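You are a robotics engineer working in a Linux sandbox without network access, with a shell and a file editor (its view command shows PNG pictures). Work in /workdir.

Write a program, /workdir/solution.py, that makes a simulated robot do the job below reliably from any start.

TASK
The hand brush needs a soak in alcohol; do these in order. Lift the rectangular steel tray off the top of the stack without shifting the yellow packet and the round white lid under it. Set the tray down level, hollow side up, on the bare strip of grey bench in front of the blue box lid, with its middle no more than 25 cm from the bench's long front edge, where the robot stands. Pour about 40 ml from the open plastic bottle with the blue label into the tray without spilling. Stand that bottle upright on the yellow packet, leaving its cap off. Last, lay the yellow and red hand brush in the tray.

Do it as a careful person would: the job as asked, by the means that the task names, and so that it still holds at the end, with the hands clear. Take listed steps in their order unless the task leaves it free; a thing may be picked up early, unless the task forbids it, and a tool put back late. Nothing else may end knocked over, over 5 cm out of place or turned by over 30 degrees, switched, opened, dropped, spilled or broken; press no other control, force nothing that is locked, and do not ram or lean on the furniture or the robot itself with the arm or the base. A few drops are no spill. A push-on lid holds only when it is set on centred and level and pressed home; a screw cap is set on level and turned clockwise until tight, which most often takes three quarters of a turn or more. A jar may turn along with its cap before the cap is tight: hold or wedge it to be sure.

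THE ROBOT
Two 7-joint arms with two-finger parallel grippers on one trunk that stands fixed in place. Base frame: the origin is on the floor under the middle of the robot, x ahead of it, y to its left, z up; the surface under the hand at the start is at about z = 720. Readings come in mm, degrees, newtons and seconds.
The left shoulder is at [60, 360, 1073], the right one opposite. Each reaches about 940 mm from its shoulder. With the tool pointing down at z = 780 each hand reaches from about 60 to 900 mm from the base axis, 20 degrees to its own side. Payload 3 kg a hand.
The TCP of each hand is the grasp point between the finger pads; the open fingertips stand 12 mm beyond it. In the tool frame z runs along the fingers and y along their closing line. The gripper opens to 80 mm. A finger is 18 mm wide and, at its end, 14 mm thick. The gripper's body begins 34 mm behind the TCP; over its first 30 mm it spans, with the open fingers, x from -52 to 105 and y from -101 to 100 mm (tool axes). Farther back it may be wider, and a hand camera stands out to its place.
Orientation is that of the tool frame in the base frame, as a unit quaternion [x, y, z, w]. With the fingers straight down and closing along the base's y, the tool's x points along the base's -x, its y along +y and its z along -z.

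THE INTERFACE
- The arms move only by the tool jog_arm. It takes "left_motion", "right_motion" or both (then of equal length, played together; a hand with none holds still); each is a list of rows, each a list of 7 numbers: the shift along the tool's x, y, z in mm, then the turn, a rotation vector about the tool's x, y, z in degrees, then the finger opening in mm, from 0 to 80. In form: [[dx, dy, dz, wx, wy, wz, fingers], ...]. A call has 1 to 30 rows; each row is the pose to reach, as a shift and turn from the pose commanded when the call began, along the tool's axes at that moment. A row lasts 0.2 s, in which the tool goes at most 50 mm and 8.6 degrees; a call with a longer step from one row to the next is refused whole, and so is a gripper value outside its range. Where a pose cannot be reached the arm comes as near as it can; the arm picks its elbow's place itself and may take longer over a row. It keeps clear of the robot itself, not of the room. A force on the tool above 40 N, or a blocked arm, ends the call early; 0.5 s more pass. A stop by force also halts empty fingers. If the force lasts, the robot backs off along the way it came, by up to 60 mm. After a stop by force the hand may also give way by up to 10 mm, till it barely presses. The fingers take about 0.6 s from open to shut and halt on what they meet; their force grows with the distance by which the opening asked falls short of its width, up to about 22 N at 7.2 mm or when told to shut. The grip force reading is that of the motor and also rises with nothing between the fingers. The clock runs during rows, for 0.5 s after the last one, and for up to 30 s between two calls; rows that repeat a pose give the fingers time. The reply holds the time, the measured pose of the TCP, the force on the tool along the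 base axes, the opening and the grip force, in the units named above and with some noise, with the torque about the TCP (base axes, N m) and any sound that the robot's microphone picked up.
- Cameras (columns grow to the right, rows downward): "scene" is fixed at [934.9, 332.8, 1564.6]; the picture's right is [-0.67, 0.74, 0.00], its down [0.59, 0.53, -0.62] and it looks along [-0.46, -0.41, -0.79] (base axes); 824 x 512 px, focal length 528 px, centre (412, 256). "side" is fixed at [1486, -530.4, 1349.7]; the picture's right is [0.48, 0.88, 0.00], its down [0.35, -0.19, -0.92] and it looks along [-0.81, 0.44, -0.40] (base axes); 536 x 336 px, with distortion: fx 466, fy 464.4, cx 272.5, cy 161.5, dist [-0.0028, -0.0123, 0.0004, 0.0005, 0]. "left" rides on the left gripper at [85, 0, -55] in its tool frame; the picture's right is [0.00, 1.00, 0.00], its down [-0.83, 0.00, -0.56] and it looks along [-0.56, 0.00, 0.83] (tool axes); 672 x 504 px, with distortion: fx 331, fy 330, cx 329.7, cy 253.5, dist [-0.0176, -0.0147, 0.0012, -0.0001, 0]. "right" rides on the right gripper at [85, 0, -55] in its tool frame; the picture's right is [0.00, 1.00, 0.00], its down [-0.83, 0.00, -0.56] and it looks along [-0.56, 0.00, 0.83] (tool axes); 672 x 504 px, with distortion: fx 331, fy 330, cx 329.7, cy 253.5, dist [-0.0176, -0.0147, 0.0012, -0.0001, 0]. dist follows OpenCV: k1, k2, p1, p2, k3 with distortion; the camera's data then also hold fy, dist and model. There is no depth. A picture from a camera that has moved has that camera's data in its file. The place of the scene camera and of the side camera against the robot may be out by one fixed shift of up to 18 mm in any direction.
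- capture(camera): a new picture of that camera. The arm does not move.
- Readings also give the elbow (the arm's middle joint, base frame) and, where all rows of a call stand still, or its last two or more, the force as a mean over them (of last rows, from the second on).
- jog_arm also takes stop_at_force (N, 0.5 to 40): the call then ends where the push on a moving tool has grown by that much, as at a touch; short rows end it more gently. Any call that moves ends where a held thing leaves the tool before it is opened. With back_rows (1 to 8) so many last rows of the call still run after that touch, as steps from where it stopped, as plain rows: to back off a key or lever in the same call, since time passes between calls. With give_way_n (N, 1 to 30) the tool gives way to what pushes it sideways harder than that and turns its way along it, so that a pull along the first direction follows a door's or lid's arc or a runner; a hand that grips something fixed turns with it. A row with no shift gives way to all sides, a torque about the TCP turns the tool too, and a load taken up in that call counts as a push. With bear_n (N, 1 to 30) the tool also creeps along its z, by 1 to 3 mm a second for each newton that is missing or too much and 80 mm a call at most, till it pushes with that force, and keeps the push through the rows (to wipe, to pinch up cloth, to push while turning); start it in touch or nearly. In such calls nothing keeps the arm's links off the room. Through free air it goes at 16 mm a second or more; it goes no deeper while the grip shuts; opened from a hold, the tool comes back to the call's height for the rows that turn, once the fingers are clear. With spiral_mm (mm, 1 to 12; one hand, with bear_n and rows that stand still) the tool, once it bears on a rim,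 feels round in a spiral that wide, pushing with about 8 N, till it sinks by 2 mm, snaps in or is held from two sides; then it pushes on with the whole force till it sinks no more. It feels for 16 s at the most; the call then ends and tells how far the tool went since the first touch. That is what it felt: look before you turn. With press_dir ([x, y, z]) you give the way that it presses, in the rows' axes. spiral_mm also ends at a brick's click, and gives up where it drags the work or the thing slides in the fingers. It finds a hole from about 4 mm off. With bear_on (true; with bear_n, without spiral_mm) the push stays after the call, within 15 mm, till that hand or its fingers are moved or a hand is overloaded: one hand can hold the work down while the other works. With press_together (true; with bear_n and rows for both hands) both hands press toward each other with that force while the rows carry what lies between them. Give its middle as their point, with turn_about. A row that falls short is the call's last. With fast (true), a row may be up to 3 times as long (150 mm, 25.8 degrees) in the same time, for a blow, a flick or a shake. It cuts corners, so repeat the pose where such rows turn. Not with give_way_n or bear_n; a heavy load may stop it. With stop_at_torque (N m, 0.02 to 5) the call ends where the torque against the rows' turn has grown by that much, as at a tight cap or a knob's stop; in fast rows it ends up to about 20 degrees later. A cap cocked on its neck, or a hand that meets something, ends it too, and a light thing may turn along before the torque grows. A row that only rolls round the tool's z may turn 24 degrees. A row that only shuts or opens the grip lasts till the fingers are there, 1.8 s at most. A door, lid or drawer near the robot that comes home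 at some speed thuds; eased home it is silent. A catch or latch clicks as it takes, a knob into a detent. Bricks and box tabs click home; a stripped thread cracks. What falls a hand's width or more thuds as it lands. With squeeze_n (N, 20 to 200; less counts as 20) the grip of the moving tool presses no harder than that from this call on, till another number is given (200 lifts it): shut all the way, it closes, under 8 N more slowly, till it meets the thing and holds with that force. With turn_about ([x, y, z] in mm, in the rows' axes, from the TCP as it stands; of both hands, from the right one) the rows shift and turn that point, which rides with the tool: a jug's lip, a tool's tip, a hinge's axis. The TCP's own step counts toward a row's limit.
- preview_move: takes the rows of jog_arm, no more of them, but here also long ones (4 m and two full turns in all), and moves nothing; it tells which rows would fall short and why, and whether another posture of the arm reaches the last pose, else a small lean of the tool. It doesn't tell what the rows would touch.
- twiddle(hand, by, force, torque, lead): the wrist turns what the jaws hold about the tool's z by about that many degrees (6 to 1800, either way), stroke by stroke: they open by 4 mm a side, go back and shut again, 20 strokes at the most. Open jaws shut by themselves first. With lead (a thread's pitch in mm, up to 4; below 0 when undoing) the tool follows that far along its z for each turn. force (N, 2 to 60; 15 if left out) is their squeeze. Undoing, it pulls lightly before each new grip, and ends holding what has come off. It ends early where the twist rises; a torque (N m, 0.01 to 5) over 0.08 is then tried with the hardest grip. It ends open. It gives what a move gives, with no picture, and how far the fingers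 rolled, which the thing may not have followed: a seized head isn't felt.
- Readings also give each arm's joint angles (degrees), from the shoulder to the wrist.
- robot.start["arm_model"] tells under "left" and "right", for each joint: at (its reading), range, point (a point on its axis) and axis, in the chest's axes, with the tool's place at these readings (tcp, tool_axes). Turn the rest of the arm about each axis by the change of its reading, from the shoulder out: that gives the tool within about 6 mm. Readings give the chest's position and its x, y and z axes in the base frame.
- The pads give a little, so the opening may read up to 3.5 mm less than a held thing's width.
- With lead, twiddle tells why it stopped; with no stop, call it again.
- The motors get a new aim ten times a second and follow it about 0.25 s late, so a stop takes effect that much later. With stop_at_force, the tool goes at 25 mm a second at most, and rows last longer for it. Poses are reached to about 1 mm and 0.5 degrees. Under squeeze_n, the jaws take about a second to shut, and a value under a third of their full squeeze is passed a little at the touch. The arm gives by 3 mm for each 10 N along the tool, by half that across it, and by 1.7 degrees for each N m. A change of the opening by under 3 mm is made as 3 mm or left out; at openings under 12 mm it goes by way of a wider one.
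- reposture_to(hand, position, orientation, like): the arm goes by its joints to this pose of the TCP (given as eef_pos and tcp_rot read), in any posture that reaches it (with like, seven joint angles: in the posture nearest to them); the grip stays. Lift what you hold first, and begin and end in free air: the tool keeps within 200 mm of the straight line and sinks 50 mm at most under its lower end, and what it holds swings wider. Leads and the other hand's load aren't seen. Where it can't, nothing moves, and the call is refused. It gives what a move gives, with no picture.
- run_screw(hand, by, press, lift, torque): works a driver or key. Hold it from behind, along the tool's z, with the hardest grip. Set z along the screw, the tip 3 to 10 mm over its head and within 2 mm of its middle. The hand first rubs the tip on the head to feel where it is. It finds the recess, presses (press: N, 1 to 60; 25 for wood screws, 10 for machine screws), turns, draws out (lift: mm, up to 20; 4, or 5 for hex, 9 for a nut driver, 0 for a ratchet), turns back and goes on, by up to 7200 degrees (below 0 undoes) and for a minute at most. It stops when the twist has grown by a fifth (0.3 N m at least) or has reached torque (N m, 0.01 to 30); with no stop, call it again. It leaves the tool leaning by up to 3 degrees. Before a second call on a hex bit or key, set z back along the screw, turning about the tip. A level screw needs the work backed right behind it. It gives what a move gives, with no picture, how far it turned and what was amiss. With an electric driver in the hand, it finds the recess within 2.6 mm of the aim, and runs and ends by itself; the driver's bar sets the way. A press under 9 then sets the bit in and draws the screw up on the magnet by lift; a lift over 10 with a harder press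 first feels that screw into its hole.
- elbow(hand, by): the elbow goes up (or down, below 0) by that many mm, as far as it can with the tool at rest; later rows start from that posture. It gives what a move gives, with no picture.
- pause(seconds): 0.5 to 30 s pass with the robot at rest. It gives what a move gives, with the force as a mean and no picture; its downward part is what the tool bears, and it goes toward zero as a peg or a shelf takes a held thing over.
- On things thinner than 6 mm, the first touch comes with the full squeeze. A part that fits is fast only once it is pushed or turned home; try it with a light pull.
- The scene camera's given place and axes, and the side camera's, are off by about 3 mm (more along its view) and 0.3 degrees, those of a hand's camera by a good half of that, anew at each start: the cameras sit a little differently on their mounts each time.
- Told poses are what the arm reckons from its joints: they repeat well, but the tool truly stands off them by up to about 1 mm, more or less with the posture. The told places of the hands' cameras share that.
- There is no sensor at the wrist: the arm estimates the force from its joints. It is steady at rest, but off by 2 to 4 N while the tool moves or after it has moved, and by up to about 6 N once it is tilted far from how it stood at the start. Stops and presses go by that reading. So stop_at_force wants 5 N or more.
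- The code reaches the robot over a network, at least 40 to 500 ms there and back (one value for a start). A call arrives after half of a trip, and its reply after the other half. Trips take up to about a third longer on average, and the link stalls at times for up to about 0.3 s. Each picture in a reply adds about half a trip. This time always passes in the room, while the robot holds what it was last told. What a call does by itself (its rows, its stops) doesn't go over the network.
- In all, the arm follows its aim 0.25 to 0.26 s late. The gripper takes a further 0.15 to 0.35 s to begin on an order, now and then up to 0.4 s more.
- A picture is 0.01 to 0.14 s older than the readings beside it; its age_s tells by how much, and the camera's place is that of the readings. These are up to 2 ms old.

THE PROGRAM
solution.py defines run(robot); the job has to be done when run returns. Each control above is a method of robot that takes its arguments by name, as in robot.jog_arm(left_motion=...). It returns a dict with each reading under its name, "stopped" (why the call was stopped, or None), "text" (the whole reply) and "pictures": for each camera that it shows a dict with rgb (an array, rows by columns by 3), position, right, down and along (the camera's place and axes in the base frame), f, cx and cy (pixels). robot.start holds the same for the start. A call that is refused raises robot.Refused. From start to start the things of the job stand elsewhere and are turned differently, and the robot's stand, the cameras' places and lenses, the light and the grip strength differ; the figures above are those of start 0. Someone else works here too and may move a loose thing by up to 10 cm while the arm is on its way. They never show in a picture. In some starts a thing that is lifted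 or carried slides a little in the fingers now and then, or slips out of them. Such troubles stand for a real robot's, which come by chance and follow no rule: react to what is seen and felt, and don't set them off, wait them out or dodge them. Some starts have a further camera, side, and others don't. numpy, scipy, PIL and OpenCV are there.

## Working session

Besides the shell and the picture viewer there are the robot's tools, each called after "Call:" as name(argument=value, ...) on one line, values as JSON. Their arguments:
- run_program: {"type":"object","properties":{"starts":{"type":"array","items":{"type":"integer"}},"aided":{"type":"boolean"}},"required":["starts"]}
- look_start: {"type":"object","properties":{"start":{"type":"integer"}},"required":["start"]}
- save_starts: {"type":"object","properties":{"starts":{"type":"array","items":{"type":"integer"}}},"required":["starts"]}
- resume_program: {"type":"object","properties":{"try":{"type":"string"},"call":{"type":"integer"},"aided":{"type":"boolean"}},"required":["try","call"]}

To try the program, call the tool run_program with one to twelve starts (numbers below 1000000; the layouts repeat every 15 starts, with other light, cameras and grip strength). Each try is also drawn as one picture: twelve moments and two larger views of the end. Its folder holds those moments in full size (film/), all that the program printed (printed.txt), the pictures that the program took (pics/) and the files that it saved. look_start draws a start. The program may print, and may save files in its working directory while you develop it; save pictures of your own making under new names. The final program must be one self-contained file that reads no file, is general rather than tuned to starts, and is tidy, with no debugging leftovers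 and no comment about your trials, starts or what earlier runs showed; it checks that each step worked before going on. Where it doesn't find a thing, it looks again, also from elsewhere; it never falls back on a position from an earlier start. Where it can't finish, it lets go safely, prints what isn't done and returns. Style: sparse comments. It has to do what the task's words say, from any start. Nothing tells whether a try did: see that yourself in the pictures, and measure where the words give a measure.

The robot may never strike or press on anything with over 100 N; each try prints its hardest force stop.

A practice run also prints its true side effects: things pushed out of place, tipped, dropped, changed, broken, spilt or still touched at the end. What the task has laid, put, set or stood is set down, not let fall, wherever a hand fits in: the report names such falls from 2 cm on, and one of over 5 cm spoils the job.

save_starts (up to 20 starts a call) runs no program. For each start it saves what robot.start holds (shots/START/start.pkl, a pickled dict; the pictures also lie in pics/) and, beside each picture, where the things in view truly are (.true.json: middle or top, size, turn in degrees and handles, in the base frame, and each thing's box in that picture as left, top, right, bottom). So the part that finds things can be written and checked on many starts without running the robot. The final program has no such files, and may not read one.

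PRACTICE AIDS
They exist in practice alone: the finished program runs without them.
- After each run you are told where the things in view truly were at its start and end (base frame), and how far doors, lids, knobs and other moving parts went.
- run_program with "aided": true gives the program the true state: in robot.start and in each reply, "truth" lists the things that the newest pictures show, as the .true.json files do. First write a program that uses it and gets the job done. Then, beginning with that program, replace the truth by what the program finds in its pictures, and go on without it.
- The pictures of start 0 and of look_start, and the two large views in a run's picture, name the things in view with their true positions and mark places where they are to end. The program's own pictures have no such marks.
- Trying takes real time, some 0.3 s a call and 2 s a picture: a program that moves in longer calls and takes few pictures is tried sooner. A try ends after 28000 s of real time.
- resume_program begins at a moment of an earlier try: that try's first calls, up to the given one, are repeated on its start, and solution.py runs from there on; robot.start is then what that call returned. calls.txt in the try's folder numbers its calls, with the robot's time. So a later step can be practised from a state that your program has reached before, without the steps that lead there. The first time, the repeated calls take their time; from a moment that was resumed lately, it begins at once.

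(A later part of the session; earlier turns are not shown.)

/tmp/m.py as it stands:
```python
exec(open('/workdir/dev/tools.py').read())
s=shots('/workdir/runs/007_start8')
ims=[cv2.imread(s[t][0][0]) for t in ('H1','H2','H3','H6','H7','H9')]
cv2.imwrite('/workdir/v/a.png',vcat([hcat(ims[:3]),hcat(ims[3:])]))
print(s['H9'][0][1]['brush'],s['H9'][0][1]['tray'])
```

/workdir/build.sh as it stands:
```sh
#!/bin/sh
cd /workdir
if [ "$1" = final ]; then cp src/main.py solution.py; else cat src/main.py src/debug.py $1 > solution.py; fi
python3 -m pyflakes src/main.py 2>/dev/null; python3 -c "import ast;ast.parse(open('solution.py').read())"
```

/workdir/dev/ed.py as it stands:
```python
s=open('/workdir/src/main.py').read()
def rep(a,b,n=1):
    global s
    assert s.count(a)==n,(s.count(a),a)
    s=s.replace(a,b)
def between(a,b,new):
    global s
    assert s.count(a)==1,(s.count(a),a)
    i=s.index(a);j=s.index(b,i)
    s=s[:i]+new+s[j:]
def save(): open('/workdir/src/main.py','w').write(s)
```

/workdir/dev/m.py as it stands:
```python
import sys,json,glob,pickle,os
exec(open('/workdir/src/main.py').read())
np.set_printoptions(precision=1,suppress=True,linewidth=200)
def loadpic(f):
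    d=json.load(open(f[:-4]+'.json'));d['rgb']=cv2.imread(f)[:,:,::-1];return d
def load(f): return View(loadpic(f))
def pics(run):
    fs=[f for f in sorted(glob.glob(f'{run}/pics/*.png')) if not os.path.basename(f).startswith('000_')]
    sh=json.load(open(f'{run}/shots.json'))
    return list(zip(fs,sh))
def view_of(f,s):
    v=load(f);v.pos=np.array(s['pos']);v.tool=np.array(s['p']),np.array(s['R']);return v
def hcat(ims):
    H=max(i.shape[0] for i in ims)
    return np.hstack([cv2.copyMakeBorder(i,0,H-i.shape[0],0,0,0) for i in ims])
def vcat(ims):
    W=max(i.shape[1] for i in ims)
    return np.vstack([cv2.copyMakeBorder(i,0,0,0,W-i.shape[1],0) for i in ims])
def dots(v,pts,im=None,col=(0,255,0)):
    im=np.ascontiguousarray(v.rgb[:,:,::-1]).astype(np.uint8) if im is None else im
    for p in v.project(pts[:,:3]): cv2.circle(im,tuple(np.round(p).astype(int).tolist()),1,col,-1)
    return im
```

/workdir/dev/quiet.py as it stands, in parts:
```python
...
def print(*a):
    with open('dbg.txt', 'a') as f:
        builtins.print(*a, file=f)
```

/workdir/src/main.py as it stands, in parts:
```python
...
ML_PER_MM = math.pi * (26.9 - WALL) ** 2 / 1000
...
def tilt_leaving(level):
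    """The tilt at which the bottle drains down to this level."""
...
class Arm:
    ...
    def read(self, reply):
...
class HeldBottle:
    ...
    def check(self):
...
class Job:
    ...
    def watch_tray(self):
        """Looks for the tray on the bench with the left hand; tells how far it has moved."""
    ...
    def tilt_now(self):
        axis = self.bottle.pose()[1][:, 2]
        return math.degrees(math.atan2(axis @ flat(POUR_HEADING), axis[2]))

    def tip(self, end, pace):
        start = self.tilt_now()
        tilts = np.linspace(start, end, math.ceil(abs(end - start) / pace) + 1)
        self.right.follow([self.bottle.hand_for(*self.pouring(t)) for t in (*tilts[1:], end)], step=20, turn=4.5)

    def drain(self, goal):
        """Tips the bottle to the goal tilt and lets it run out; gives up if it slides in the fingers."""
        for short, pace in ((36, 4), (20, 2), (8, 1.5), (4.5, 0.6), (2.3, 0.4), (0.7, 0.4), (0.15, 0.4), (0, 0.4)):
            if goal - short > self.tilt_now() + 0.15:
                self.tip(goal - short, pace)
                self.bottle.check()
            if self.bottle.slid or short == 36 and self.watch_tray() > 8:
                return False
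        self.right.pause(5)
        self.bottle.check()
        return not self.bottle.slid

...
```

Call:
run_program(starts=[95,98,71,73,83,77,75,60])

```text
start 95: the program ran to its end; ended at 201 s after 135 calls; force stops 0; side effects: none; picture: runs/035_start95/film.png
truly, at the start (base frame, mm): steel dish for used swabs middle [380.0, 0.0, 771.0], turned -90.0 degrees; bench front top [378.0, 170.0, 720.0], turned -90.0 degrees; alcohol refill bottle middle [402.0, -351.0, 795.0], turned 105.0 degrees; yellow taped packet middle [380.0, 0.0, 747.0], turned -90.0 degrees; yellow hand brush middle [820.0, 62.0, 732.0], turned -73.0 degrees; blue screw cap middle [500.0, -250.0, 728.0], turned -90.0 degrees; black right sandal middle [716.0, 260.0, 760.0], turned 136.0 degrees; pale blue toothbrush middle [715.0, 91.0, 727.0], turned 95.0 degrees; white pail lid middle [380.0, 0.0, 726.0], turned -90.0 degrees; white wipe middle [775.0, -91.0, 750.0], its own corners [[770.0, -13.0, 747.0], [708.0, -155.0, 721.0], [822.0, -179.0, 720.0], [794.0, -19.0, 744.0]], 58% lying open; yellow tape roll middle [780.0, -48.0, 735.0], turned -50.0 degrees
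truly, at the end (base frame, mm): steel dish for used swabs middle [403.0, 213.0, 729.0], turned -90.0 degrees; bench front top [378.0, 170.0, 720.0], turned -90.0 degrees; alcohol refill bottle middle [380.0, -3.0, 837.0], turned 127.0 degrees; yellow taped packet middle [380.0, 0.0, 747.0], turned -90.0 degrees; yellow hand brush middle [402.0, 237.0, 738.0], turned -91.0 degrees; blue screw cap middle [500.0, -250.0, 728.0], turned -90.0 degrees; cream brush cup middle [610.0, -570.0, 768.0], turned -90.0 degrees; black right sandal middle [716.0, 260.0, 760.0], turned 136.0 degrees
truly, parts that move: steel pump dish slides from 0 (shut) to 6 (open) mm: -0 at the start, -0 to -0 on the way, -0 at the end
Poured about 41 ml.
All steps are done.

start 98: the program ran to its end; ended at 171 s after 112 calls; force stops 0; side effects: none; picture: runs/035_start98/film.png
truly, at the start (base frame, mm): steel dish for used swabs middle [430.0, 50.0, 771.0], turned -90.0 degrees; bench front top [428.0, 220.0, 720.0], turned -90.0 degrees; alcohol refill bottle middle [383.0, -257.0, 795.0], turned 8.0 degrees; yellow taped packet middle [430.0, 50.0, 747.0], turned -90.0 degrees; yellow hand brush middle [870.0, 112.0, 732.0], turned -73.0 degrees; black right sandal middle [766.0, 309.0, 760.0], turned 136.0 degrees; blue screw cap middle [550.0, -200.0, 728.0], turned -90.0 degrees; pale blue toothbrush middle [765.0, 141.0, 727.0], turned 95.0 degrees; white pail lid middle [430.0, 50.0, 726.0], turned -90.0 degrees; steel pump dish middle [980.0, 292.0, 815.0], slid to -0.0 (shut 0.0, open 6.0)
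truly, at the end (base frame, mm): steel dish for used swabs middle [452.0, 262.0, 729.0], turned -90.0 degrees; bench front top [428.0, 220.0, 720.0], turned -90.0 degrees; alcohol refill bottle middle [430.0, 46.0, 837.0], turned 18.0 degrees; yellow taped packet middle [430.0, 50.0, 747.0], turned -90.0 degrees; yellow hand brush middle [451.0, 285.0, 738.0], turned -91.0 degrees; blue screw cap middle [550.0, -200.0, 728.0], turned -90.0 degrees; cream brush cup middle [660.0, -520.0, 768.0], turned -90.0 degrees; black right sandal middle [766.0, 309.0, 760.0], turned 136.0 degrees
truly, parts that move: steel pump dish slides from 0 (shut) to 6 (open) mm: -0 at the start, -0 to -0 on the way, -0 at the end
Poured about 37 ml.
All steps are done.

start 71: the program ran to its end; ended at 226 s after 165 calls; force stops 0; side effects: none; picture: runs/035_start71/film.png
truly, at the start (base frame, mm): steel dish for used swabs middle [380.0, 0.0, 771.0], turned -90.0 degrees; bench front top [378.0, 170.0, 720.0], turned -90.0 degrees; alcohol refill bottle middle [287.0, -350.0, 795.0], turned 156.0 degrees; yellow taped packet middle [380.0, 0.0, 747.0], turned -90.0 degrees; yellow hand brush middle [820.0, 62.0, 732.0], turned -73.0 degrees; blue screw cap middle [500.0, -250.0, 728.0], turned -90.0 degrees; black right sandal middle [716.0, 259.0, 760.0], turned 136.0 degrees; pale blue toothbrush middle [715.0, 91.0, 727.0], turned 95.0 degrees; cream brush cup middle [610.0, -570.0, 768.0], turned -90.0 degrees; steel pump dish middle [930.0, 242.0, 815.0], slid to -0.0 (shut 0.0, open 6.0); steel pump collar middle [930.0, 242.0, 768.0], turned -81.0 degrees; white wipe middle [775.0, -91.0, 750.0], its own corners [[769.0, -13.0, 747.0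], [708.0, -155.0, 721.0], [822.0, -179.0, 720.0], [794.0, -19.0, 744.0]], 58% lying open; cotton swab middle [868.0, 389.0, 747.0], turned -74.0 degrees; cotton swab middle [867.0, 384.0, 741.0], turned -66.0 degrees; cotton swab middle [865.0, 395.0, 743.0], turned -99.0 degrees; cotton swab middle [870.0, 394.0, 743.0], turned -99.0 degrees
truly, at the end (base frame, mm): steel dish for used swabs middle [402.0, 214.0, 729.0], turned -90.0 degrees; bench front top [378.0, 170.0, 720.0], turned -90.0 degrees; alcohol refill bottle middle [378.0, -3.0, 837.0], turned 161.0 degrees; yellow taped packet middle [380.0, 0.0, 747.0], turned -90.0 degrees; yellow hand brush middle [402.0, 233.0, 737.0], turned -90.0 degrees; blue screw cap middle [500.0, -250.0, 728.0], turned -90.0 degrees; cream brush cup middle [610.0, -570.0, 768.0], turned -90.0 degrees; black right sandal middle [716.0, 259.0, 760.0], turned 136.0 degrees
truly, parts that move: steel pump dish slides from 0 (shut) to 6 (open) mm: -0 at the start, -0 to -0 on the way, -0 at the end
Poured about 41 ml.
All steps are done.

start 73: the program ran to its end; ended at 251 s after 148 calls; force stops 0; side effects: none; picture: runs/035_start73/film.png
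truly, at the start (base frame, mm): steel dish for used swabs middle [380.0, 0.0, 771.0], turned -90.0 degrees; bench front top [378.0, 170.0, 720.0], turned -90.0 degrees; alcohol refill bottle middle [346.0, -385.0, 795.0], turned -36.0 degrees; yellow taped packet middle [380.0, 0.0, 747.0], turned -90.0 degrees; yellow hand brush middle [820.0, 62.0, 732.0], turned -73.0 degrees; blue screw cap middle [500.0, -250.0, 728.0], turned -90.0 degrees; white pail lid middle [380.0, 0.0, 726.0], turned -90.0 degrees; pale blue toothbrush middle [715.0, 91.0, 727.0], turned 95.0 degrees; black right sandal middle [716.0, 260.0, 760.0], turned 136.0 degrees; cream brush cup middle [610.0, -570.0, 768.0], turned -90.0 degrees
truly, at the end (base frame, mm): steel dish for used swabs middle [405.0, 214.0, 729.0], turned -90.0 degrees; bench front top [378.0, 170.0, 720.0], turned -90.0 degrees; alcohol refill bottle middle [378.0, -4.0, 837.0], turned -20.0 degrees; yellow taped packet middle [380.0, 0.0, 747.0], turned -90.0 degrees; yellow hand brush middle [405.0, 237.0, 738.0], turned -90.0 degrees; blue screw cap middle [500.0, -250.0, 728.0], turned -90.0 degrees; cream brush cup middle [610.0, -570.0, 768.0], turned -90.0 degrees; black right sandal middle [716.0, 260.0, 760.0], turned 136.0 degrees
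truly, parts that move: steel pump dish slides from 0 (shut) to 6 (open) mm: -0 at the start, -0 to -0 on the way, -0 at the end
Poured about 48 ml.
All steps are done.

start 83: the program ran to its end; ended at 256 s after 160 calls; force stops 0; side effects: none; picture: runs/035_start83/film.png
truly, at the start (base frame, mm): steel dish for used swabs middle [430.0, 50.0, 771.0], turned -90.0 degrees; bench front top [428.0, 220.0, 720.0], turned -90.0 degrees; alcohol refill bottle middle [383.0, -257.0, 795.0], turned 8.0 degrees; yellow taped packet middle [430.0, 50.0, 747.0], turned -90.0 degrees; yellow hand brush middle [870.0, 112.0, 732.0], turned -73.0 degrees; blue screw cap middle [550.0, -200.0, 728.0], turned -90.0 degrees; white pail lid middle [430.0, 50.0, 726.0], turned -90.0 degrees; white wipe middle [825.0, -41.0, 750.0], its own corners [[820.0, 37.0, 747.0], [758.0, -105.0, 721.0], [872.0, -129.0, 720.0], [844.0, 31.0, 744.0]], 58% lying open
truly, at the end (base frame, mm): steel dish for used swabs middle [453.0, 264.0, 729.0], turned -90.0 degrees; bench front top [428.0, 220.0, 720.0], turned -90.0 degrees; alcohol refill bottle middle [429.0, 44.0, 837.0], turned 18.0 degrees; yellow taped packet middle [430.0, 50.0, 747.0], turned -90.0 degrees; yellow hand brush middle [454.0, 288.0, 738.0], turned -90.0 degrees; blue screw cap middle [550.0, -200.0, 728.0], turned -90.0 degrees; cream brush cup middle [660.0, -520.0, 768.0], turned -90.0 degrees; black right sandal middle [766.0, 309.0, 760.0], turned 136.0 degrees
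truly, parts that move: steel pump dish slides from 0 (shut) to 6 (open) mm: -0 at the start, -0 to -0 on the way, -0 at the end
Poured about 45 ml.
All steps are done.

start 77: the program ran to its end; ended at 206 s after 160 calls; force stops 0; side effects: none; picture: runs/035_start77/film.png
truly, at the start (base frame, mm): steel dish for used swabs middle [430.0, 50.0, 771.0], turned -90.0 degrees; bench front top [428.0, 220.0, 720.0], turned -90.0 degrees; alcohol refill bottle middle [393.0, -254.0, 795.0], turned 8.0 degrees; yellow taped packet middle [430.0, 50.0, 747.0], turned -90.0 degrees; yellow hand brush middle [870.0, 112.0, 732.0], turned -73.0 degrees; blue screw cap middle [550.0, -200.0, 728.0], turned -90.0 degrees; black right sandal middle [766.0, 310.0, 760.0], turned 136.0 degrees; white wipe middle [825.0, -41.0, 750.0], its own corners [[820.0, 37.0, 747.0], [758.0, -105.0, 721.0], [872.0, -129.0, 720.0], [844.0, 31.0, 744.0]], 58% lying open; pale blue toothbrush middle [765.0, 141.0, 727.0], turned 95.0 degrees; yellow tape roll middle [830.0, 2.0, 735.0], turned -50.0 degrees; white pail lid middle [430.0, 50.0, 726.0], turned -90.0 degrees
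truly, at the end (base frame, mm): steel dish for used swabs middle [456.0, 265.0, 729.0], turned -90.0 degrees; bench front top [428.0, 220.0, 720.0], turned -90.0 degrees; alcohol refill bottle middle [428.0, 47.0, 837.0], turned 20.0 degrees; yellow taped packet middle [430.0, 50.0, 747.0], turned -90.0 degrees; yellow hand brush middle [455.0, 286.0, 738.0], turned -91.0 degrees; blue screw cap middle [550.0, -200.0, 728.0], turned -90.0 degrees; cream brush cup middle [660.0, -520.0, 768.0], turned -90.0 degrees; black right sandal middle [766.0, 310.0, 760.0], turned 136.0 degrees
truly, parts that move: steel pump dish slides from 0 (shut) to 6 (open) mm: -0 at the start, -0 to -0 on the way, -0 at the end
Poured about 44 ml.
All steps are done.

start 75: the program ran to its end; ended at 177 s after 134 calls; force stops 0; side effects: none; picture: runs/035_start75/film.png
truly, at the start (base frame, mm): steel dish for used swabs middle [380.0, 0.0, 771.0], turned -90.0 degrees; bench front top [378.0, 170.0, 720.0], turned -90.0 degrees; alcohol refill bottle middle [275.0, -195.0, 795.0], turned 88.0 degrees; yellow taped packet middle [380.0, 0.0, 747.0], turned -90.0 degrees; yellow hand brush middle [820.0, 62.0, 732.0], turned -73.0 degrees; blue screw cap middle [500.0, -250.0, 728.0], turned -90.0 degrees; black right sandal middle [716.0, 259.0, 760.0], turned 136.0 degrees; pale blue toothbrush middle [715.0, 91.0, 727.0], turned 95.0 degrees; white wipe middle [775.0, -91.0, 750.0], its own corners [[769.0, -13.0, 747.0], [708.0, -155.0, 721.0], [822.0, -179.0, 720.0], [794.0, -19.0, 744.0]], 58% lying open; steel pump dish middle [930.0, 242.0, 815.0], slid to -0.0 (shut 0.0, open 6.0); steel pump collar middle [930.0, 242.0, 768.0],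 turned -81.0 degrees; yellow tape roll middle [780.0, -48.0, 735.0], turned -50.0 degrees; white pail lid middle [380.0, 0.0, 726.0], turned -90.0 degrees; cotton swab middle [868.0, 389.0, 747.0], turned -74.0 degrees; cotton swab middle [867.0, 384.0, 741.0], turned -66.0 degrees; cotton swab middle [865.0, 395.0, 743.0], turned -99.0 degrees
truly, at the end (base frame, mm): steel dish for used swabs middle [406.0, 215.0, 729.0], turned -90.0 degrees; bench front top [378.0, 170.0, 720.0], turned -90.0 degrees; alcohol refill bottle middle [378.0, -4.0, 837.0], turned 90.0 degrees; yellow taped packet middle [380.0, 0.0, 747.0], turned -90.0 degrees; yellow hand brush middle [406.0, 237.0, 738.0], turned -91.0 degrees; blue screw cap middle [500.0, -250.0, 728.0], turned -90.0 degrees; cream brush cup middle [610.0, -570.0, 768.0], turned -90.0 degrees; black right sandal middle [716.0, 259.0, 760.0], turned 136.0 degrees
truly, parts that move: steel pump dish slides from 0 (shut) to 6 (open) mm: -0 at the start, -0 to -0 on the way, -0 at the end
Poured about 38 ml.
All steps are done.

start 60: the program ran to its end; ended at 241 s after 136 calls; force stops 0; side effects: none; picture: runs/035_start60/film.png
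truly, at the start (base frame, mm): steel dish for used swabs middle [380.0, 0.0, 771.0], turned -90.0 degrees; bench front top [378.0, 170.0, 720.0], turned -90.0 degrees; alcohol refill bottle middle [275.0, -195.0, 795.0], turned 88.0 degrees; yellow taped packet middle [380.0, 0.0, 747.0], turned -90.0 degrees; yellow hand brush middle [820.0, 62.0, 732.0], turned -73.0 degrees; blue screw cap middle [500.0, -250.0, 728.0], turned -90.0 degrees; black right sandal middle [716.0, 259.0, 760.0], turned 136.0 degrees; pale blue toothbrush middle [715.0, 91.0, 727.0], turned 95.0 degrees; white wipe middle [775.0, -91.0, 750.0], its own corners [[769.0, -13.0, 747.0], [708.0, -155.0, 721.0], [822.0, -179.0, 720.0], [794.0, -19.0, 744.0]], 58% lying open; white pail lid middle [380.0, 0.0, 726.0], turned -90.0 degrees
truly, at the end (base frame, mm): steel dish for used swabs middle [406.0, 214.0, 729.0], turned -90.0 degrees; bench front top [378.0, 170.0, 720.0], turned -90.0 degrees; alcohol refill bottle middle [379.0, -2.0, 837.0], turned 89.0 degrees; yellow taped packet middle [380.0, 0.0, 747.0], turned -90.0 degrees; yellow hand brush middle [405.0, 237.0, 738.0], turned -91.0 degrees; blue screw cap middle [500.0, -250.0, 728.0], turned -90.0 degrees; cream brush cup middle [610.0, -570.0, 768.0], turned -90.0 degrees; black right sandal middle [716.0, 259.0, 760.0], turned 136.0 degrees
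truly, parts that move: steel pump dish slides from 0 (shut) to 6 (open) mm: -0 at the start, -0 to -0 on the way, -0 at the end
Poured about 39 ml.
All steps are done.
```

```bash
cd /workdir; diff src/main_v6.py src/main.py; cat > dev/two.py <<'E'
import re,glob,sys
for r in sorted(sum([glob.glob(a) for a in sys.argv[1:]],[])):
    t=open(r+'/dbg.txt').read()
    out=[]
    for m in re.finditer(r'read_level (\S+)|> drain (\S+)\n\s+tilt (\S+) hand \S+ slide (\S+) -> 0.00|FINAL LEVEL (\S+)|approach_bottle (True)',t):
        if m.group(1): out.append('L'+m.group(1))
        elif m.group(2):
            last=re.findall(r'-> (\S+)',t[:m.start()])[-1]
            out.append('[%s aim %s got %s sl %s]'%(m.group(2)[0],last,m.group(3),m.group(4)))
        elif m.group(6): out.append('|')
    first=float([o for o in out if o[0]=='L' and o!='LNone'][0][1:])
    print(r[-2:],'want %.1f'%(first-19.35),' '.join(out))
E
python3 dev/two.py 'runs/035*'
```

```text
907,908c907,908
<         goal = tilt_leaving(wanted)
<         for _ in range(8):
---
>         pours, trim = 0, 0
>         for _ in range(12):
910c910,912
<             drained = self.drain(goal)
---
>             # The first pour stops short and shows how far the reckoned tilt is off.
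>             drained = self.drain(tilt_leaving(wanted if pours else wanted + 5) + trim)
>             reached = self.tilt_now()
913,914c915,916
<             missing = (level - wanted) * ML_PER_MM if level else 0 if drained else DOSE_ML
<             if missing < (6 if drained else 1):
---
>             pours += drained
>             if level and (level - wanted) * ML_PER_MM < (2, 3, 5, 10)[min(pours, 3)] or not level and pours > 1:
916,917c918,919
<             if drained:
<                 goal += min(1.0, 0.7 * (tilt_leaving(wanted) - tilt_leaving(level)))
---
>             if drained and level:
>                 trim = np.clip(0.85 * (reached - tilt_leaving(level)), -1.2, 1.2)
60 want 37.1 | L56.50 [T aim 87.02 got 86.76 sl -0.00] L43.25 [T aim 88.32 got 88.42 sl 0.04] L37.75 L38.00
71 want 56.4 | L75.75 | L75.50 [T aim 82.39 got 82.58 sl -0.34] L61.50 [T aim 83.68 got 83.76 sl -0.28] L55.75 L56.00
73 want 52.6 | L72.00 [F aim 47.23 got 46.93 sl 0.19] L71.50 [T aim 83.23 got 83.20 sl 0.19] L59.00 [T aim 84.68 got 84.91 sl 0.23] L49.00 L48.50
75 want 44.4 | L63.75 [T aim 85.07 got 85.08 sl 0.28] L49.75 [T aim 86.26 got 86.39 sl 0.38] L45.25 L45.75
77 want 55.4 | L74.75 [T aim 82.57 got 82.36 sl 0.13] L59.75 [T aim 83.31 got 83.35 sl 1.21] L58.25 [T aim 83.99 got 83.71 sl 1.26] L53.50 L54.00
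83 want 53.9 | L73.25 [T aim 82.93 got 83.21 sl 0.04] L56.75 [T aim 83.78 got 83.94 sl 0.08] L56.75 [T aim 84.40 got 84.38 sl 0.16] L51.25 L52.75
95 want 58.4 | L77.75 [T aim 81.70 got 82.02 sl 0.45] L60.75 [T aim 82.50 got 82.79 sl 0.61] L58.00 L58.75
98 want 39.4 | L58.75 [T aim 86.45 got 86.83 sl 0.23] L40.75 L42.50
```

```bash
cd /workdir; cat > dev/dose2.py <<'E'
exec(open('/workdir/dev/m.py').read())
import re
LV=np.arange(25,80,1.); TL=np.array([tilt_leaving(l) for l in LV])
lvl=lambda t: np.interp(-t,-TL,LV)
D=[]
for r in sorted(glob.glob('runs/01[4-9]*')+glob.glob('runs/0[2-9]*')):
    try: t=open(r+'/dbg.txt').read()
    except OSError: continue
    m=re.search(r'> drain True\n\s+tilt (\S+) hand (\S+) slide (\S+) -> 0.00.*?read_level (\S+)',t,re.S)
    if not m or m.group(4)=='None': continue
    pre=t[:m.start()]
    hold=pre[pre.rfind('approach_bottle True'):]
    seq=re.findall(r'tilt (\S+) hand (\S+) slide (\S+) -> (\S+)',hold)
    tilts=[float(s[0]) for s in seq]
    times=[int(x) for x in re.findall(r'\n(\d+) r (?:tip|pause)',hold)]
    checks=np.array([eval(x) for x,f in re.findall(r'snap check \((\[.*?\]), (\S+)\)',hold) if float(f)>.24])
    up=hold[:hold.rfind('-> ',0,hold.rfind('watch_tray'))]
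    nup=len([1 for x,f in re.findall(r'snap check \((\[.*?\]), (\S+)\)',up) if float(f)>.24])
    fin=re.findall(r'FINAL LEVEL (\S+)',t)
    one=t.count('> drain True')==1
    level=float(m.group(4))
    if one and fin and fin[-1]!='None' and abs(float(fin[-1])-level)<2.5: level=(level+float(fin[-1])-.5)/2
    tf=float(m.group(1)); sl=float(m.group(3))
    D.append(dict(run=r[5:],start=int(r.split('start')[1]),tf=tf,sl=sl,level=level,prev=tilts[-1]-tf,prev2=tilts[-2]-tf,dur=times[-1]-times[-5],
      tilted=checks[nup:,3].mean()-sl,up=checks[max(0,nup-3):nup,3].mean()-sl,dx=checks[-4:,0].mean(),dz=checks[-4:,2].mean(),dy=checks[-4:,1].mean(),roll=checks[-4:,4].mean(),hand=float(m.group(2))-tf))
y=np.array([(lvl(d['tf'])-d['level'])*ML_PER_MM for d in D]); ok=np.array([abs(d['sl'])<1 for d in D])
print(len(D),ok.sum(),'res mean %.2f sd %.2f; slid: %s'%(y[ok].mean(),y[ok].std(),np.round(y[~ok]).tolist()))
def fit(keys):
    A=np.c_[np.ones(len(D)),np.array([[d[k] for k in keys] for d in D])][ok]; A[:,1:]-=A[:,1:].mean(0)
    c=np.linalg.lstsq(A,y[ok],rcond=None)[0]; s=(y[ok]-A@c).std(ddof=A.shape[1]); se=s*np.sqrt(np.diag(np.linalg.inv(A.T@A)))
    print(' '.join('%s %.2f±%.2f'%z for z in zip(['c']+keys,c,se)),'sd %.2f'%s)
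for k in ['tf','sl','prev','prev2','dur','tilted','up','dx','dy','dz','roll']: fit([k])
fit(['tf','sl','prev','prev2','dur','tilted','dx','dz'])
by={}
for d,e in zip(D,y): by.setdefault(d['start'],[]).append(round(float(e),1))
print({k:v for k,v in by.items() if len(v)>1})
E
python3 dev/dose2.py
```

```text
84 74 res mean -0.07 sd 2.40; slid: [-7.0, 1.0, 2.0, -3.0, 3.0, -2.0, -2.0, 2.0, 4.0, -1.0]
c -0.07±0.28 tf -0.01±0.16 sd 2.43
c -0.07±0.28 sl 1.81±1.23 sd 2.40
c -0.07±0.28 prev 0.68±0.84 sd 2.42
c -0.07±0.28 prev2 0.41±0.35 sd 2.41
c -0.07±0.28 dur 0.00±0.20 sd 2.43
c -0.07±0.28 tilted -3.86±2.22 sd 2.38
c -0.07±0.28 up -15.98±24.05 sd 2.42
c -0.07±0.28 dx 0.12±0.36 sd 2.43
c -0.07±0.28 dy -0.01±0.29 sd 2.43
c -0.07±0.28 dz -0.19±0.40 sd 2.43
c -0.07±0.28 roll -0.04±0.83 sd 2.43
c -0.07±0.28 tf 0.10±0.18 sl 2.63±1.91 prev 0.25±1.08 prev2 0.44±0.48 dur 0.01±0.24 tilted -3.75±2.68 dx -0.04±0.50 dz 0.45±0.77 sd 2.43
{30: [2.2, 0.2, 1.3], 32: [0.5, 0.8], 38: [-1.8, -0.3], 40: [2.6, -1.9], 41: [1.5, -0.2], 43: [0.2, 1.1], 29: [0.8, -1.6], 60: [2.6, -0.2], 71: [-3.5, -2.4], 73: [-2.6, -2.5], 75: [4.4, 0.5], 77: [2.0, 3.2], 95: [-0.6, 4.0], 98: [-0.1, 3.1]}
```

```bash
cd /workdir; cp src/main_v6.py src/main.py; python3 - <<'E'
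exec(open('/workdir/dev/ed.py').read())
rep("""        for short, pace in ((36, 4), (20, 2), (8, 1.5), (4.5, 0.6), (2.3, 0.4), (0.7, 0.4), (0.15, 0.4), (0, 0.4)):
            if goal - short > self.tilt_now() + 0.15:
                self.tip(goal - short, pace)
                self.bottle.check()
            if self.bottle.slid or short == 36 and self.watch_tray() > 8:
                return False
""","""        for short, pace in ((36, 4), (20, 2), (8, 1.5), (4.5, 0.6), (2.3, 0.4), (0.7, 0.4)):
            self.tip(goal - short, pace)
            self.bottle.check()
            if self.bottle.slid or short == 36 and self.watch_tray() > 8:
                return False
        # Each move ends a little off its aim, so the rest goes in small steps.
        for _ in range(10):
            if self.tilt_now() < goal - 0.17:
                self.tip(self.tilt_now() + 0.15, 0.4)
""")
save()
E
./build.sh; sed -n '/def drain/,/def settled_signs/p' src/main.py
```

```text
    def drain(self, goal):
        """Tips the bottle to the goal tilt and lets it run out; gives up if it slides in the fingers."""
        for short, pace in ((36, 4), (20, 2), (8, 1.5), (4.5, 0.6), (2.3, 0.4), (0.7, 0.4)):
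            self.tip(goal - short, pace)
            self.bottle.check()
            if self.bottle.slid or short == 36 and self.watch_tray() > 8:
                return False
        # Each move ends a little off its aim, so the rest goes in small steps.
        for _ in range(10):
            if self.tilt_now() < goal - 0.17:
                self.tip(self.tilt_now() + 0.15, 0.4)
        self.right.pause(5)
        self.bottle.check()
        return not self.bottle.slid

    def settled_signs(self):
```

Call:
run_program(starts=[102,103,104,105,106,107,108,109,110,111])

```text
start 102: the program ran to its end; ended at 158 s after 113 calls; force stops 0; side effects: none; picture: runs/036_start102/film.png
truly, at the start (base frame, mm): steel dish for used swabs middle [380.0, -50.0, 771.0], turned -90.0 degrees; bench front top [378.0, 120.0, 720.0], turned -90.0 degrees; alcohol refill bottle middle [348.0, -279.0, 795.0], turned 98.0 degrees; yellow taped packet middle [380.0, -50.0, 747.0], turned -90.0 degrees; yellow hand brush middle [820.0, 12.0, 732.0], turned -73.0 degrees; blue screw cap middle [500.0, -300.0, 728.0], turned -90.0 degrees; white pail lid middle [380.0, -50.0, 726.0], turned -90.0 degrees; black right sandal middle [716.0, 210.0, 760.0], turned 136.0 degrees; white wipe middle [775.0, -141.0, 750.0], its own corners [[770.0, -63.0, 747.0], [708.0, -205.0, 721.0], [822.0, -229.0, 720.0], [794.0, -69.0, 744.0]], 58% lying open; yellow tape roll middle [780.0, -98.0, 735.0], turned -50.0 degrees; pale blue toothbrush middle [715.0, 41.0, 727.0], turned 95.0 degrees; cream brush cup middle [610.0, -620.0, 768.0], turned -90.0 degrees
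truly, at the end (base frame, mm): steel dish for used swabs middle [408.0, 163.0, 729.0], turned -90.0 degrees; bench front top [378.0, 120.0, 720.0], turned -90.0 degrees; alcohol refill bottle middle [376.0, -47.0, 837.0], turned 111.0 degrees; yellow taped packet middle [380.0, -50.0, 747.0], turned -90.0 degrees; yellow hand brush middle [408.0, 184.0, 738.0], turned -90.0 degrees; blue screw cap middle [500.0, -300.0, 728.0], turned -90.0 degrees; cream brush cup middle [610.0, -620.0, 768.0], turned -90.0 degrees; white pail lid middle [380.0, -50.0, 726.0], turned -90.0 degrees
truly, parts that move: steel pump dish slides from 0 (shut) to 6 (open) mm: -0 at the start, -0 to -0 on the way, -0 at the end
Poured about 41 ml.
All steps are done.

start 103: the program ran to its end; ended at 30 s after 16 calls; force stops 0; side effects: none; picture: runs/036_start103/film.png
truly, at the start (base frame, mm): steel dish for used swabs middle [380.0, 0.0, 771.0], turned -90.0 degrees; bench front top [378.0, 170.0, 720.0], turned -90.0 degrees; alcohol refill bottle middle [346.0, -385.0, 795.0], turned -36.0 degrees; yellow taped packet middle [380.0, 0.0, 747.0], turned -90.0 degrees; yellow hand brush middle [820.0, 62.0, 732.0], turned -73.0 degrees; black right sandal middle [716.0, 260.0, 760.0], turned 136.0 degrees; pale blue toothbrush middle [715.0, 91.0, 727.0], turned 95.0 degrees; blue screw cap middle [500.0, -250.0, 728.0], turned -90.0 degrees; white wipe middle [775.0, -91.0, 750.0], its own corners [[770.0, -13.0, 747.0], [708.0, -155.0, 721.0], [822.0, -179.0, 720.0], [794.0, -19.0, 744.0]], 58% lying open; steel pump dish middle [930.0, 242.0, 815.0], slid to -0.0 (shut 0.0, open 6.0); steel pump collar middle [930.0, 242.0, 768.0],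 turned -81.0 degrees; cream brush cup middle [610.0, -570.0, 768.0], turned -90.0 degrees; yellow tape roll middle [780.0, -48.0, 735.0], turned -50.0 degrees; white bowl middle [918.0, 130.0, 750.0], turned -90.0 degrees; glass pump bottle middle [930.0, 242.0, 760.0], turned -81.0 degrees; white pail lid middle [380.0, 0.0, 726.0], turned -90.0 degrees
truly, at the end (base frame, mm): steel dish for used swabs middle [380.0, 0.0, 771.0], turned -90.0 degrees; bench front top [378.0, 170.0, 720.0], turned -90.0 degrees; alcohol refill bottle middle [346.0, -385.0, 795.0], turned -36.0 degrees; yellow taped packet middle [380.0, 0.0, 747.0], turned -90.0 degrees; yellow hand brush middle [820.0, 62.0, 732.0], turned -73.0 degrees; blue screw cap middle [500.0, -250.0, 728.0], turned -90.0 degrees; cream brush cup middle [610.0, -570.0, 768.0], turned -90.0 degrees; white pail lid middle [380.0, 0.0, 726.0], turned -90.0 degrees; black right sandal middle [716.0, 260.0, 760.0], turned 136.0 degrees; pale blue toothbrush middle [715.0, 91.0, 727.0], turned 95.0 degrees
truly, parts that move: steel pump dish slides from 0 (shut) to 6 (open) mm: -0 at the start, -0 to -0 on the way, -0 at the end
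Stopped: the tray, the bottle, the bench edge and the blue lid were not all found. Not done: find the things; move the tray from the stack to the bench; pour the alcohol; stand the bottle on the packet; lay the brush in the tray.

start 104: the program ran to its end; ended at 153 s after 110 calls; force stops 0; side effects: none; picture: runs/036_start104/film.png
truly, at the start (base frame, mm): steel dish for used swabs middle [380.0, 50.0, 771.0], turned -90.0 degrees; bench front top [378.0, 220.0, 720.0], turned -90.0 degrees; alcohol refill bottle middle [456.0, -298.0, 795.0], turned 76.0 degrees; yellow taped packet middle [380.0, 50.0, 747.0], turned -90.0 degrees; yellow hand brush middle [820.0, 112.0, 732.0], turned -73.0 degrees; black right sandal middle [716.0, 309.0, 760.0], turned 136.0 degrees; pale blue toothbrush middle [715.0, 141.0, 727.0], turned 95.0 degrees; steel pump dish middle [930.0, 292.0, 815.0], slid to -0.0 (shut 0.0, open 6.0); steel pump collar middle [930.0, 292.0, 768.0], turned -81.0 degrees; blue screw cap middle [500.0, -200.0, 728.0], turned -90.0 degrees; glass pump bottle middle [930.0, 292.0, 760.0], turned -81.0 degrees; white wipe middle [775.0, -41.0, 750.0], its own corners [[770.0, 37.0, 747.0], [708.0, -105.0, 721.0], [822.0, -129.0, 720.0], [794.0, 31.0, 744.0]], 58% lying open; cotton swab middle [868.0, 439.0, 747.0], turned -74.0 degrees; white bowl middle [918.0, 180.0, 750.0], turned -90.0 degrees; cotton swab middle [867.0, 434.0, 741.0], turned -66.0 degrees; cotton swab middle [865.0, 445.0, 743.0], turned -99.0 degrees
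truly, at the end (base frame, mm): steel dish for used swabs middle [402.0, 262.0, 729.0], turned -89.0 degrees; bench front top [378.0, 220.0, 720.0], turned -90.0 degrees; alcohol refill bottle middle [380.0, 48.0, 837.0], turned 109.0 degrees; yellow taped packet middle [380.0, 50.0, 747.0], turned -90.0 degrees; yellow hand brush middle [402.0, 285.0, 738.0], turned -90.0 degrees; blue screw cap middle [500.0, -200.0, 728.0], turned -90.0 degrees; cream brush cup middle [610.0, -520.0, 768.0], turned -90.0 degrees; black right sandal middle [716.0, 309.0, 760.0], turned 136.0 degrees
truly, parts that move: steel pump dish slides from 0 (shut) to 6 (open) mm: -0 at the start, -0 to -0 on the way, -0 at the end
Poured about 35 ml.
All steps are done.

start 105: the program ran to its end; ended at 168 s after 111 calls; force stops 0; side effects: none; picture: runs/036_start105/film.png
truly, at the start (base frame, mm): steel dish for used swabs middle [380.0, 0.0, 771.0], turned -90.0 degrees; bench front top [378.0, 170.0, 720.0], turned -90.0 degrees; alcohol refill bottle middle [275.0, -195.0, 795.0], turned 88.0 degrees; yellow taped packet middle [380.0, 0.0, 747.0], turned -90.0 degrees; yellow hand brush middle [820.0, 62.0, 732.0], turned -73.0 degrees; blue screw cap middle [500.0, -250.0, 728.0], turned -90.0 degrees; black right sandal middle [716.0, 259.0, 760.0], turned 136.0 degrees; white pail lid middle [380.0, 0.0, 726.0], turned -90.0 degrees; steel pump dish middle [930.0, 242.0, 815.0], slid to -0.0 (shut 0.0, open 6.0); pale blue toothbrush middle [715.0, 91.0, 727.0], turned 95.0 degrees; steel pump collar middle [930.0, 242.0, 768.0], turned -81.0 degrees
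truly, at the end (base frame, mm): steel dish for used swabs middle [404.0, 214.0, 729.0], turned -90.0 degrees; bench front top [378.0, 170.0, 720.0], turned -90.0 degrees; alcohol refill bottle middle [378.0, -3.0, 837.0], turned 89.0 degrees; yellow taped packet middle [380.0, 0.0, 747.0], turned -90.0 degrees; yellow hand brush middle [403.0, 235.0, 738.0], turned -91.0 degrees; blue screw cap middle [500.0, -250.0, 728.0], turned -90.0 degrees; cream brush cup middle [610.0, -570.0, 768.0], turned -90.0 degrees; black right sandal middle [716.0, 259.0, 760.0], turned 136.0 degrees
truly, parts that move: steel pump dish slides from 0 (shut) to 6 (open) mm: -0 at the start, -0 to -0 on the way, -0 at the end
Poured about 44 ml.
All steps are done.

start 106: the program ran to its end; ended at 154 s after 115 calls; force stops 0; side effects: none; picture: runs/036_start106/film.png
truly, at the start (base frame, mm): steel dish for used swabs middle [430.0, 50.0, 771.0], turned -90.0 degrees; bench front top [428.0, 220.0, 720.0], turned -90.0 degrees; alcohol refill bottle middle [386.0, -75.0, 795.0], turned -88.0 degrees; yellow taped packet middle [430.0, 50.0, 747.0], turned -90.0 degrees; yellow hand brush middle [870.0, 112.0, 732.0], turned -73.0 degrees; white pail lid middle [430.0, 50.0, 726.0], turned -90.0 degrees; blue screw cap middle [550.0, -200.0, 728.0], turned -90.0 degrees; white wipe middle [825.0, -41.0, 750.0], its own corners [[820.0, 37.0, 747.0], [758.0, -105.0, 721.0], [872.0, -129.0, 720.0], [844.0, 31.0, 744.0]], 58% lying open
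truly, at the end (base frame, mm): steel dish for used swabs middle [455.0, 263.0, 729.0], turned -90.0 degrees; bench front top [428.0, 220.0, 720.0], turned -90.0 degrees; alcohol refill bottle middle [429.0, 48.0, 837.0], turned -78.0 degrees; yellow taped packet middle [430.0, 50.0, 747.0], turned -90.0 degrees; yellow hand brush middle [454.0, 288.0, 738.0], turned -91.0 degrees; blue screw cap middle [550.0, -200.0, 728.0], turned -90.0 degrees; cream brush cup middle [660.0, -520.0, 768.0], turned -90.0 degrees; black right sandal middle [766.0, 309.0, 760.0], turned 136.0 degrees
truly, parts that move: steel pump dish slides from 0 (shut) to 6 (open) mm: -0 at the start, -0 to -0 on the way, -0 at the end
Poured about 44 ml.
All steps are done.

start 107: the program ran to its end; ended at 264 s after 175 calls; force stops 0; side effects: none; picture: runs/036_start107/film.png
truly, at the start (base frame, mm): steel dish for used swabs middle [430.0, 50.0, 771.0], turned -90.0 degrees; bench front top [428.0, 220.0, 720.0], turned -90.0 degrees; alcohol refill bottle middle [393.0, -254.0, 795.0], turned 8.0 degrees; yellow taped packet middle [430.0, 50.0, 747.0], turned -90.0 degrees; yellow hand brush middle [870.0, 112.0, 732.0], turned -73.0 degrees; blue screw cap middle [550.0, -200.0, 728.0], turned -90.0 degrees; black right sandal middle [766.0, 309.0, 760.0], turned 136.0 degrees; white pail lid middle [430.0, 50.0, 726.0], turned -90.0 degrees; pale blue toothbrush middle [765.0, 141.0, 727.0], turned 95.0 degrees; white wipe middle [825.0, -41.0, 750.0], its own corners [[820.0, 37.0, 747.0], [758.0, -105.0, 721.0], [872.0, -129.0, 720.0], [844.0, 31.0, 744.0]], 58% lying open
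truly, at the end (base frame, mm): steel dish for used swabs middle [456.0, 266.0, 729.0], turned -90.0 degrees; bench front top [428.0, 220.0, 720.0], turned -90.0 degrees; alcohol refill bottle middle [430.0, 45.0, 837.0], turned 20.0 degrees; yellow taped packet middle [430.0, 50.0, 747.0], turned -90.0 degrees; yellow hand brush middle [455.0, 288.0, 738.0], turned -90.0 degrees; blue screw cap middle [550.0, -200.0, 728.0], turned -90.0 degrees; cream brush cup middle [660.0, -520.0, 768.0], turned -90.0 degrees; black right sandal middle [766.0, 309.0, 760.0], turned 136.0 degrees
truly, parts that move: steel pump dish slides from 0 (shut) to 6 (open) mm: -0 at the start, -0 to -0 on the way, -0 at the end
Poured about 45 ml.
All steps are done.

start 108: the program ran to its end; ended at 147 s after 112 calls; force stops 0; side effects: none; picture: runs/036_start108/film.png
truly, at the start (base frame, mm): steel dish for used swabs middle [380.0, 0.0, 771.0], turned -90.0 degrees; bench front top [378.0, 170.0, 720.0], turned -90.0 degrees; alcohol refill bottle middle [483.0, -346.0, 795.0], turned -1.0 degrees; yellow taped packet middle [380.0, 0.0, 747.0], turned -90.0 degrees; yellow hand brush middle [820.0, 62.0, 732.0], turned -73.0 degrees; blue screw cap middle [500.0, -250.0, 728.0], turned -90.0 degrees; black right sandal middle [716.0, 259.0, 760.0], turned 136.0 degrees; pale blue toothbrush middle [715.0, 91.0, 727.0], turned 95.0 degrees; steel pump dish middle [930.0, 242.0, 815.0], slid to -0.0 (shut 0.0, open 6.0); steel pump collar middle [930.0, 242.0, 768.0], turned -81.0 degrees; cotton swab middle [868.0, 389.0, 747.0], turned -74.0 degrees; white pail lid middle [380.0, 0.0, 726.0], turned -90.0 degrees
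truly, at the end (base frame, mm): steel dish for used swabs middle [407.0, 216.0, 729.0], turned -90.0 degrees; bench front top [378.0, 170.0, 720.0], turned -90.0 degrees; alcohol refill bottle middle [376.0, -4.0, 837.0], turned 37.0 degrees; yellow taped packet middle [380.0, 0.0, 747.0], turned -90.0 degrees; yellow hand brush middle [403.0, 238.0, 738.0], turned -90.0 degrees; blue screw cap middle [500.0, -250.0, 728.0], turned -90.0 degrees; cream brush cup middle [610.0, -570.0, 768.0], turned -90.0 degrees; black right sandal middle [716.0, 259.0, 760.0], turned 136.0 degrees
truly, parts that move: steel pump dish slides from 0 (shut) to 6 (open) mm: -0 at the start, -0 to -0 on the way, -0 at the end
Poured about 37 ml.
All steps are done.

start 109: the program ran to its end; ended at 151 s after 114 calls; force stops 0; side effects: none; picture: runs/036_start109/film.png
truly, at the start (base frame, mm): steel dish for used swabs middle [380.0, 50.0, 771.0], turned -90.0 degrees; bench front top [378.0, 220.0, 720.0], turned -90.0 degrees; alcohol refill bottle middle [420.0, -232.0, 795.0], turned 78.0 degrees; yellow taped packet middle [380.0, 50.0, 747.0], turned -90.0 degrees; yellow hand brush middle [820.0, 112.0, 732.0], turned -73.0 degrees; white wipe middle [775.0, -41.0, 750.0], its own corners [[770.0, 37.0, 747.0], [708.0, -105.0, 721.0], [822.0, -129.0, 720.0], [794.0, 31.0, 744.0]], 58% lying open; blue screw cap middle [500.0, -200.0, 728.0], turned -90.0 degrees; yellow tape roll middle [780.0, 2.0, 735.0], turned -50.0 degrees; white pail lid middle [380.0, 50.0, 726.0], turned -90.0 degrees; pale blue toothbrush middle [715.0, 141.0, 727.0], turned 95.0 degrees; black right sandal middle [716.0, 309.0, 760.0], turned 136.0 degrees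; cream brush cup middle [610.0, -520.0, 768.0], turned -90.0 degrees
truly, at the end (base frame, mm): steel dish for used swabs middle [404.0, 265.0, 729.0], turned -90.0 degrees; bench front top [378.0, 220.0, 720.0], turned -90.0 degrees; alcohol refill bottle middle [382.0, 47.0, 837.0], turned 103.0 degrees; yellow taped packet middle [380.0, 50.0, 747.0], turned -90.0 degrees; yellow hand brush middle [405.0, 288.0, 738.0], turned -91.0 degrees; blue screw cap middle [500.0, -200.0, 728.0], turned -90.0 degrees; cream brush cup middle [610.0, -520.0, 768.0], turned -90.0 degrees; black right sandal middle [716.0, 309.0, 760.0], turned 136.0 degrees
truly, parts that move: steel pump dish slides from 0 (shut) to 6 (open) mm: -0 at the start, -0 to -0 on the way, -0 at the end
Poured about 35 ml.
All steps are done.

start 110: the program ran to its end; ended at 159 s after 113 calls; force stops 0; side effects: none; picture: runs/036_start110/film.png
truly, at the start (base frame, mm): steel dish for used swabs middle [380.0, 0.0, 771.0], turned -90.0 degrees; bench front top [378.0, 170.0, 720.0], turned -90.0 degrees; alcohol refill bottle middle [402.0, -351.0, 795.0], turned 105.0 degrees; yellow taped packet middle [380.0, 0.0, 747.0], turned -90.0 degrees; yellow hand brush middle [820.0, 62.0, 732.0], turned -73.0 degrees; white pail lid middle [380.0, 0.0, 726.0], turned -90.0 degrees; pale blue toothbrush middle [715.0, 91.0, 727.0], turned 95.0 degrees; black right sandal middle [716.0, 260.0, 760.0], turned 136.0 degrees; blue screw cap middle [500.0, -250.0, 728.0], turned -90.0 degrees; yellow tape roll middle [780.0, -48.0, 735.0], turned -50.0 degrees
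truly, at the end (base frame, mm): steel dish for used swabs middle [406.0, 213.0, 729.0], turned -90.0 degrees; bench front top [378.0, 170.0, 720.0], turned -90.0 degrees; alcohol refill bottle middle [380.0, -3.0, 837.0], turned 125.0 degrees; yellow taped packet middle [380.0, 0.0, 747.0], turned -90.0 degrees; yellow hand brush middle [406.0, 237.0, 738.0], turned -90.0 degrees; blue screw cap middle [500.0, -250.0, 728.0], turned -90.0 degrees; cream brush cup middle [610.0, -570.0, 768.0], turned -90.0 degrees; black right sandal middle [716.0, 260.0, 760.0], turned 136.0 degrees
truly, parts that move: steel pump dish slides from 0 (shut) to 6 (open) mm: -0 at the start, -0 to -0 on the way, -0 at the end
Poured about 41 ml.
All steps are done.

start 111: the program ran to its end; ended at 147 s after 112 calls; force stops 0; side effects: none; picture: runs/036_start111/film.png
truly, at the start (base frame, mm): steel dish for used swabs middle [380.0, 0.0, 771.0], turned -90.0 degrees; bench front top [378.0, 170.0, 720.0], turned -90.0 degrees; alcohol refill bottle middle [362.0, -130.0, 795.0], turned 14.0 degrees; yellow taped packet middle [380.0, 0.0, 747.0], turned -90.0 degrees; yellow hand brush middle [820.0, 62.0, 732.0], turned -73.0 degrees; blue screw cap middle [500.0, -250.0, 728.0], turned -90.0 degrees; black right sandal middle [716.0, 259.0, 760.0], turned 136.0 degrees; white wipe middle [775.0, -91.0, 750.0], its own corners [[769.0, -13.0, 747.0], [708.0, -155.0, 721.0], [822.0, -179.0, 720.0], [794.0, -19.0, 744.0]], 58% lying open; white pail lid middle [380.0, 0.0, 726.0], turned -90.0 degrees; yellow tape roll middle [780.0, -48.0, 735.0], turned -50.0 degrees; pale blue toothbrush middle [715.0, 91.0, 727.0], turned 95.0 degrees
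truly, at the end (base frame, mm): steel dish for used swabs middle [403.0, 212.0, 729.0], turned -90.0 degrees; bench front top [378.0, 170.0, 720.0], turned -90.0 degrees; alcohol refill bottle middle [378.0, -2.0, 837.0], turned 33.0 degrees; yellow taped packet middle [380.0, 0.0, 747.0], turned -90.0 degrees; yellow hand brush middle [402.0, 235.0, 738.0], turned -91.0 degrees; blue screw cap middle [500.0, -250.0, 728.0], turned -90.0 degrees; cream brush cup middle [610.0, -570.0, 768.0], turned -90.0 degrees; black right sandal middle [716.0, 259.0, 760.0], turned 136.0 degrees
truly, parts that move: steel pump dish slides from 0 (shut) to 6 (open) mm: -0 at the start, -0 to -0 on the way, -0 at the end
Poured about 35 ml.
All steps are done.
```

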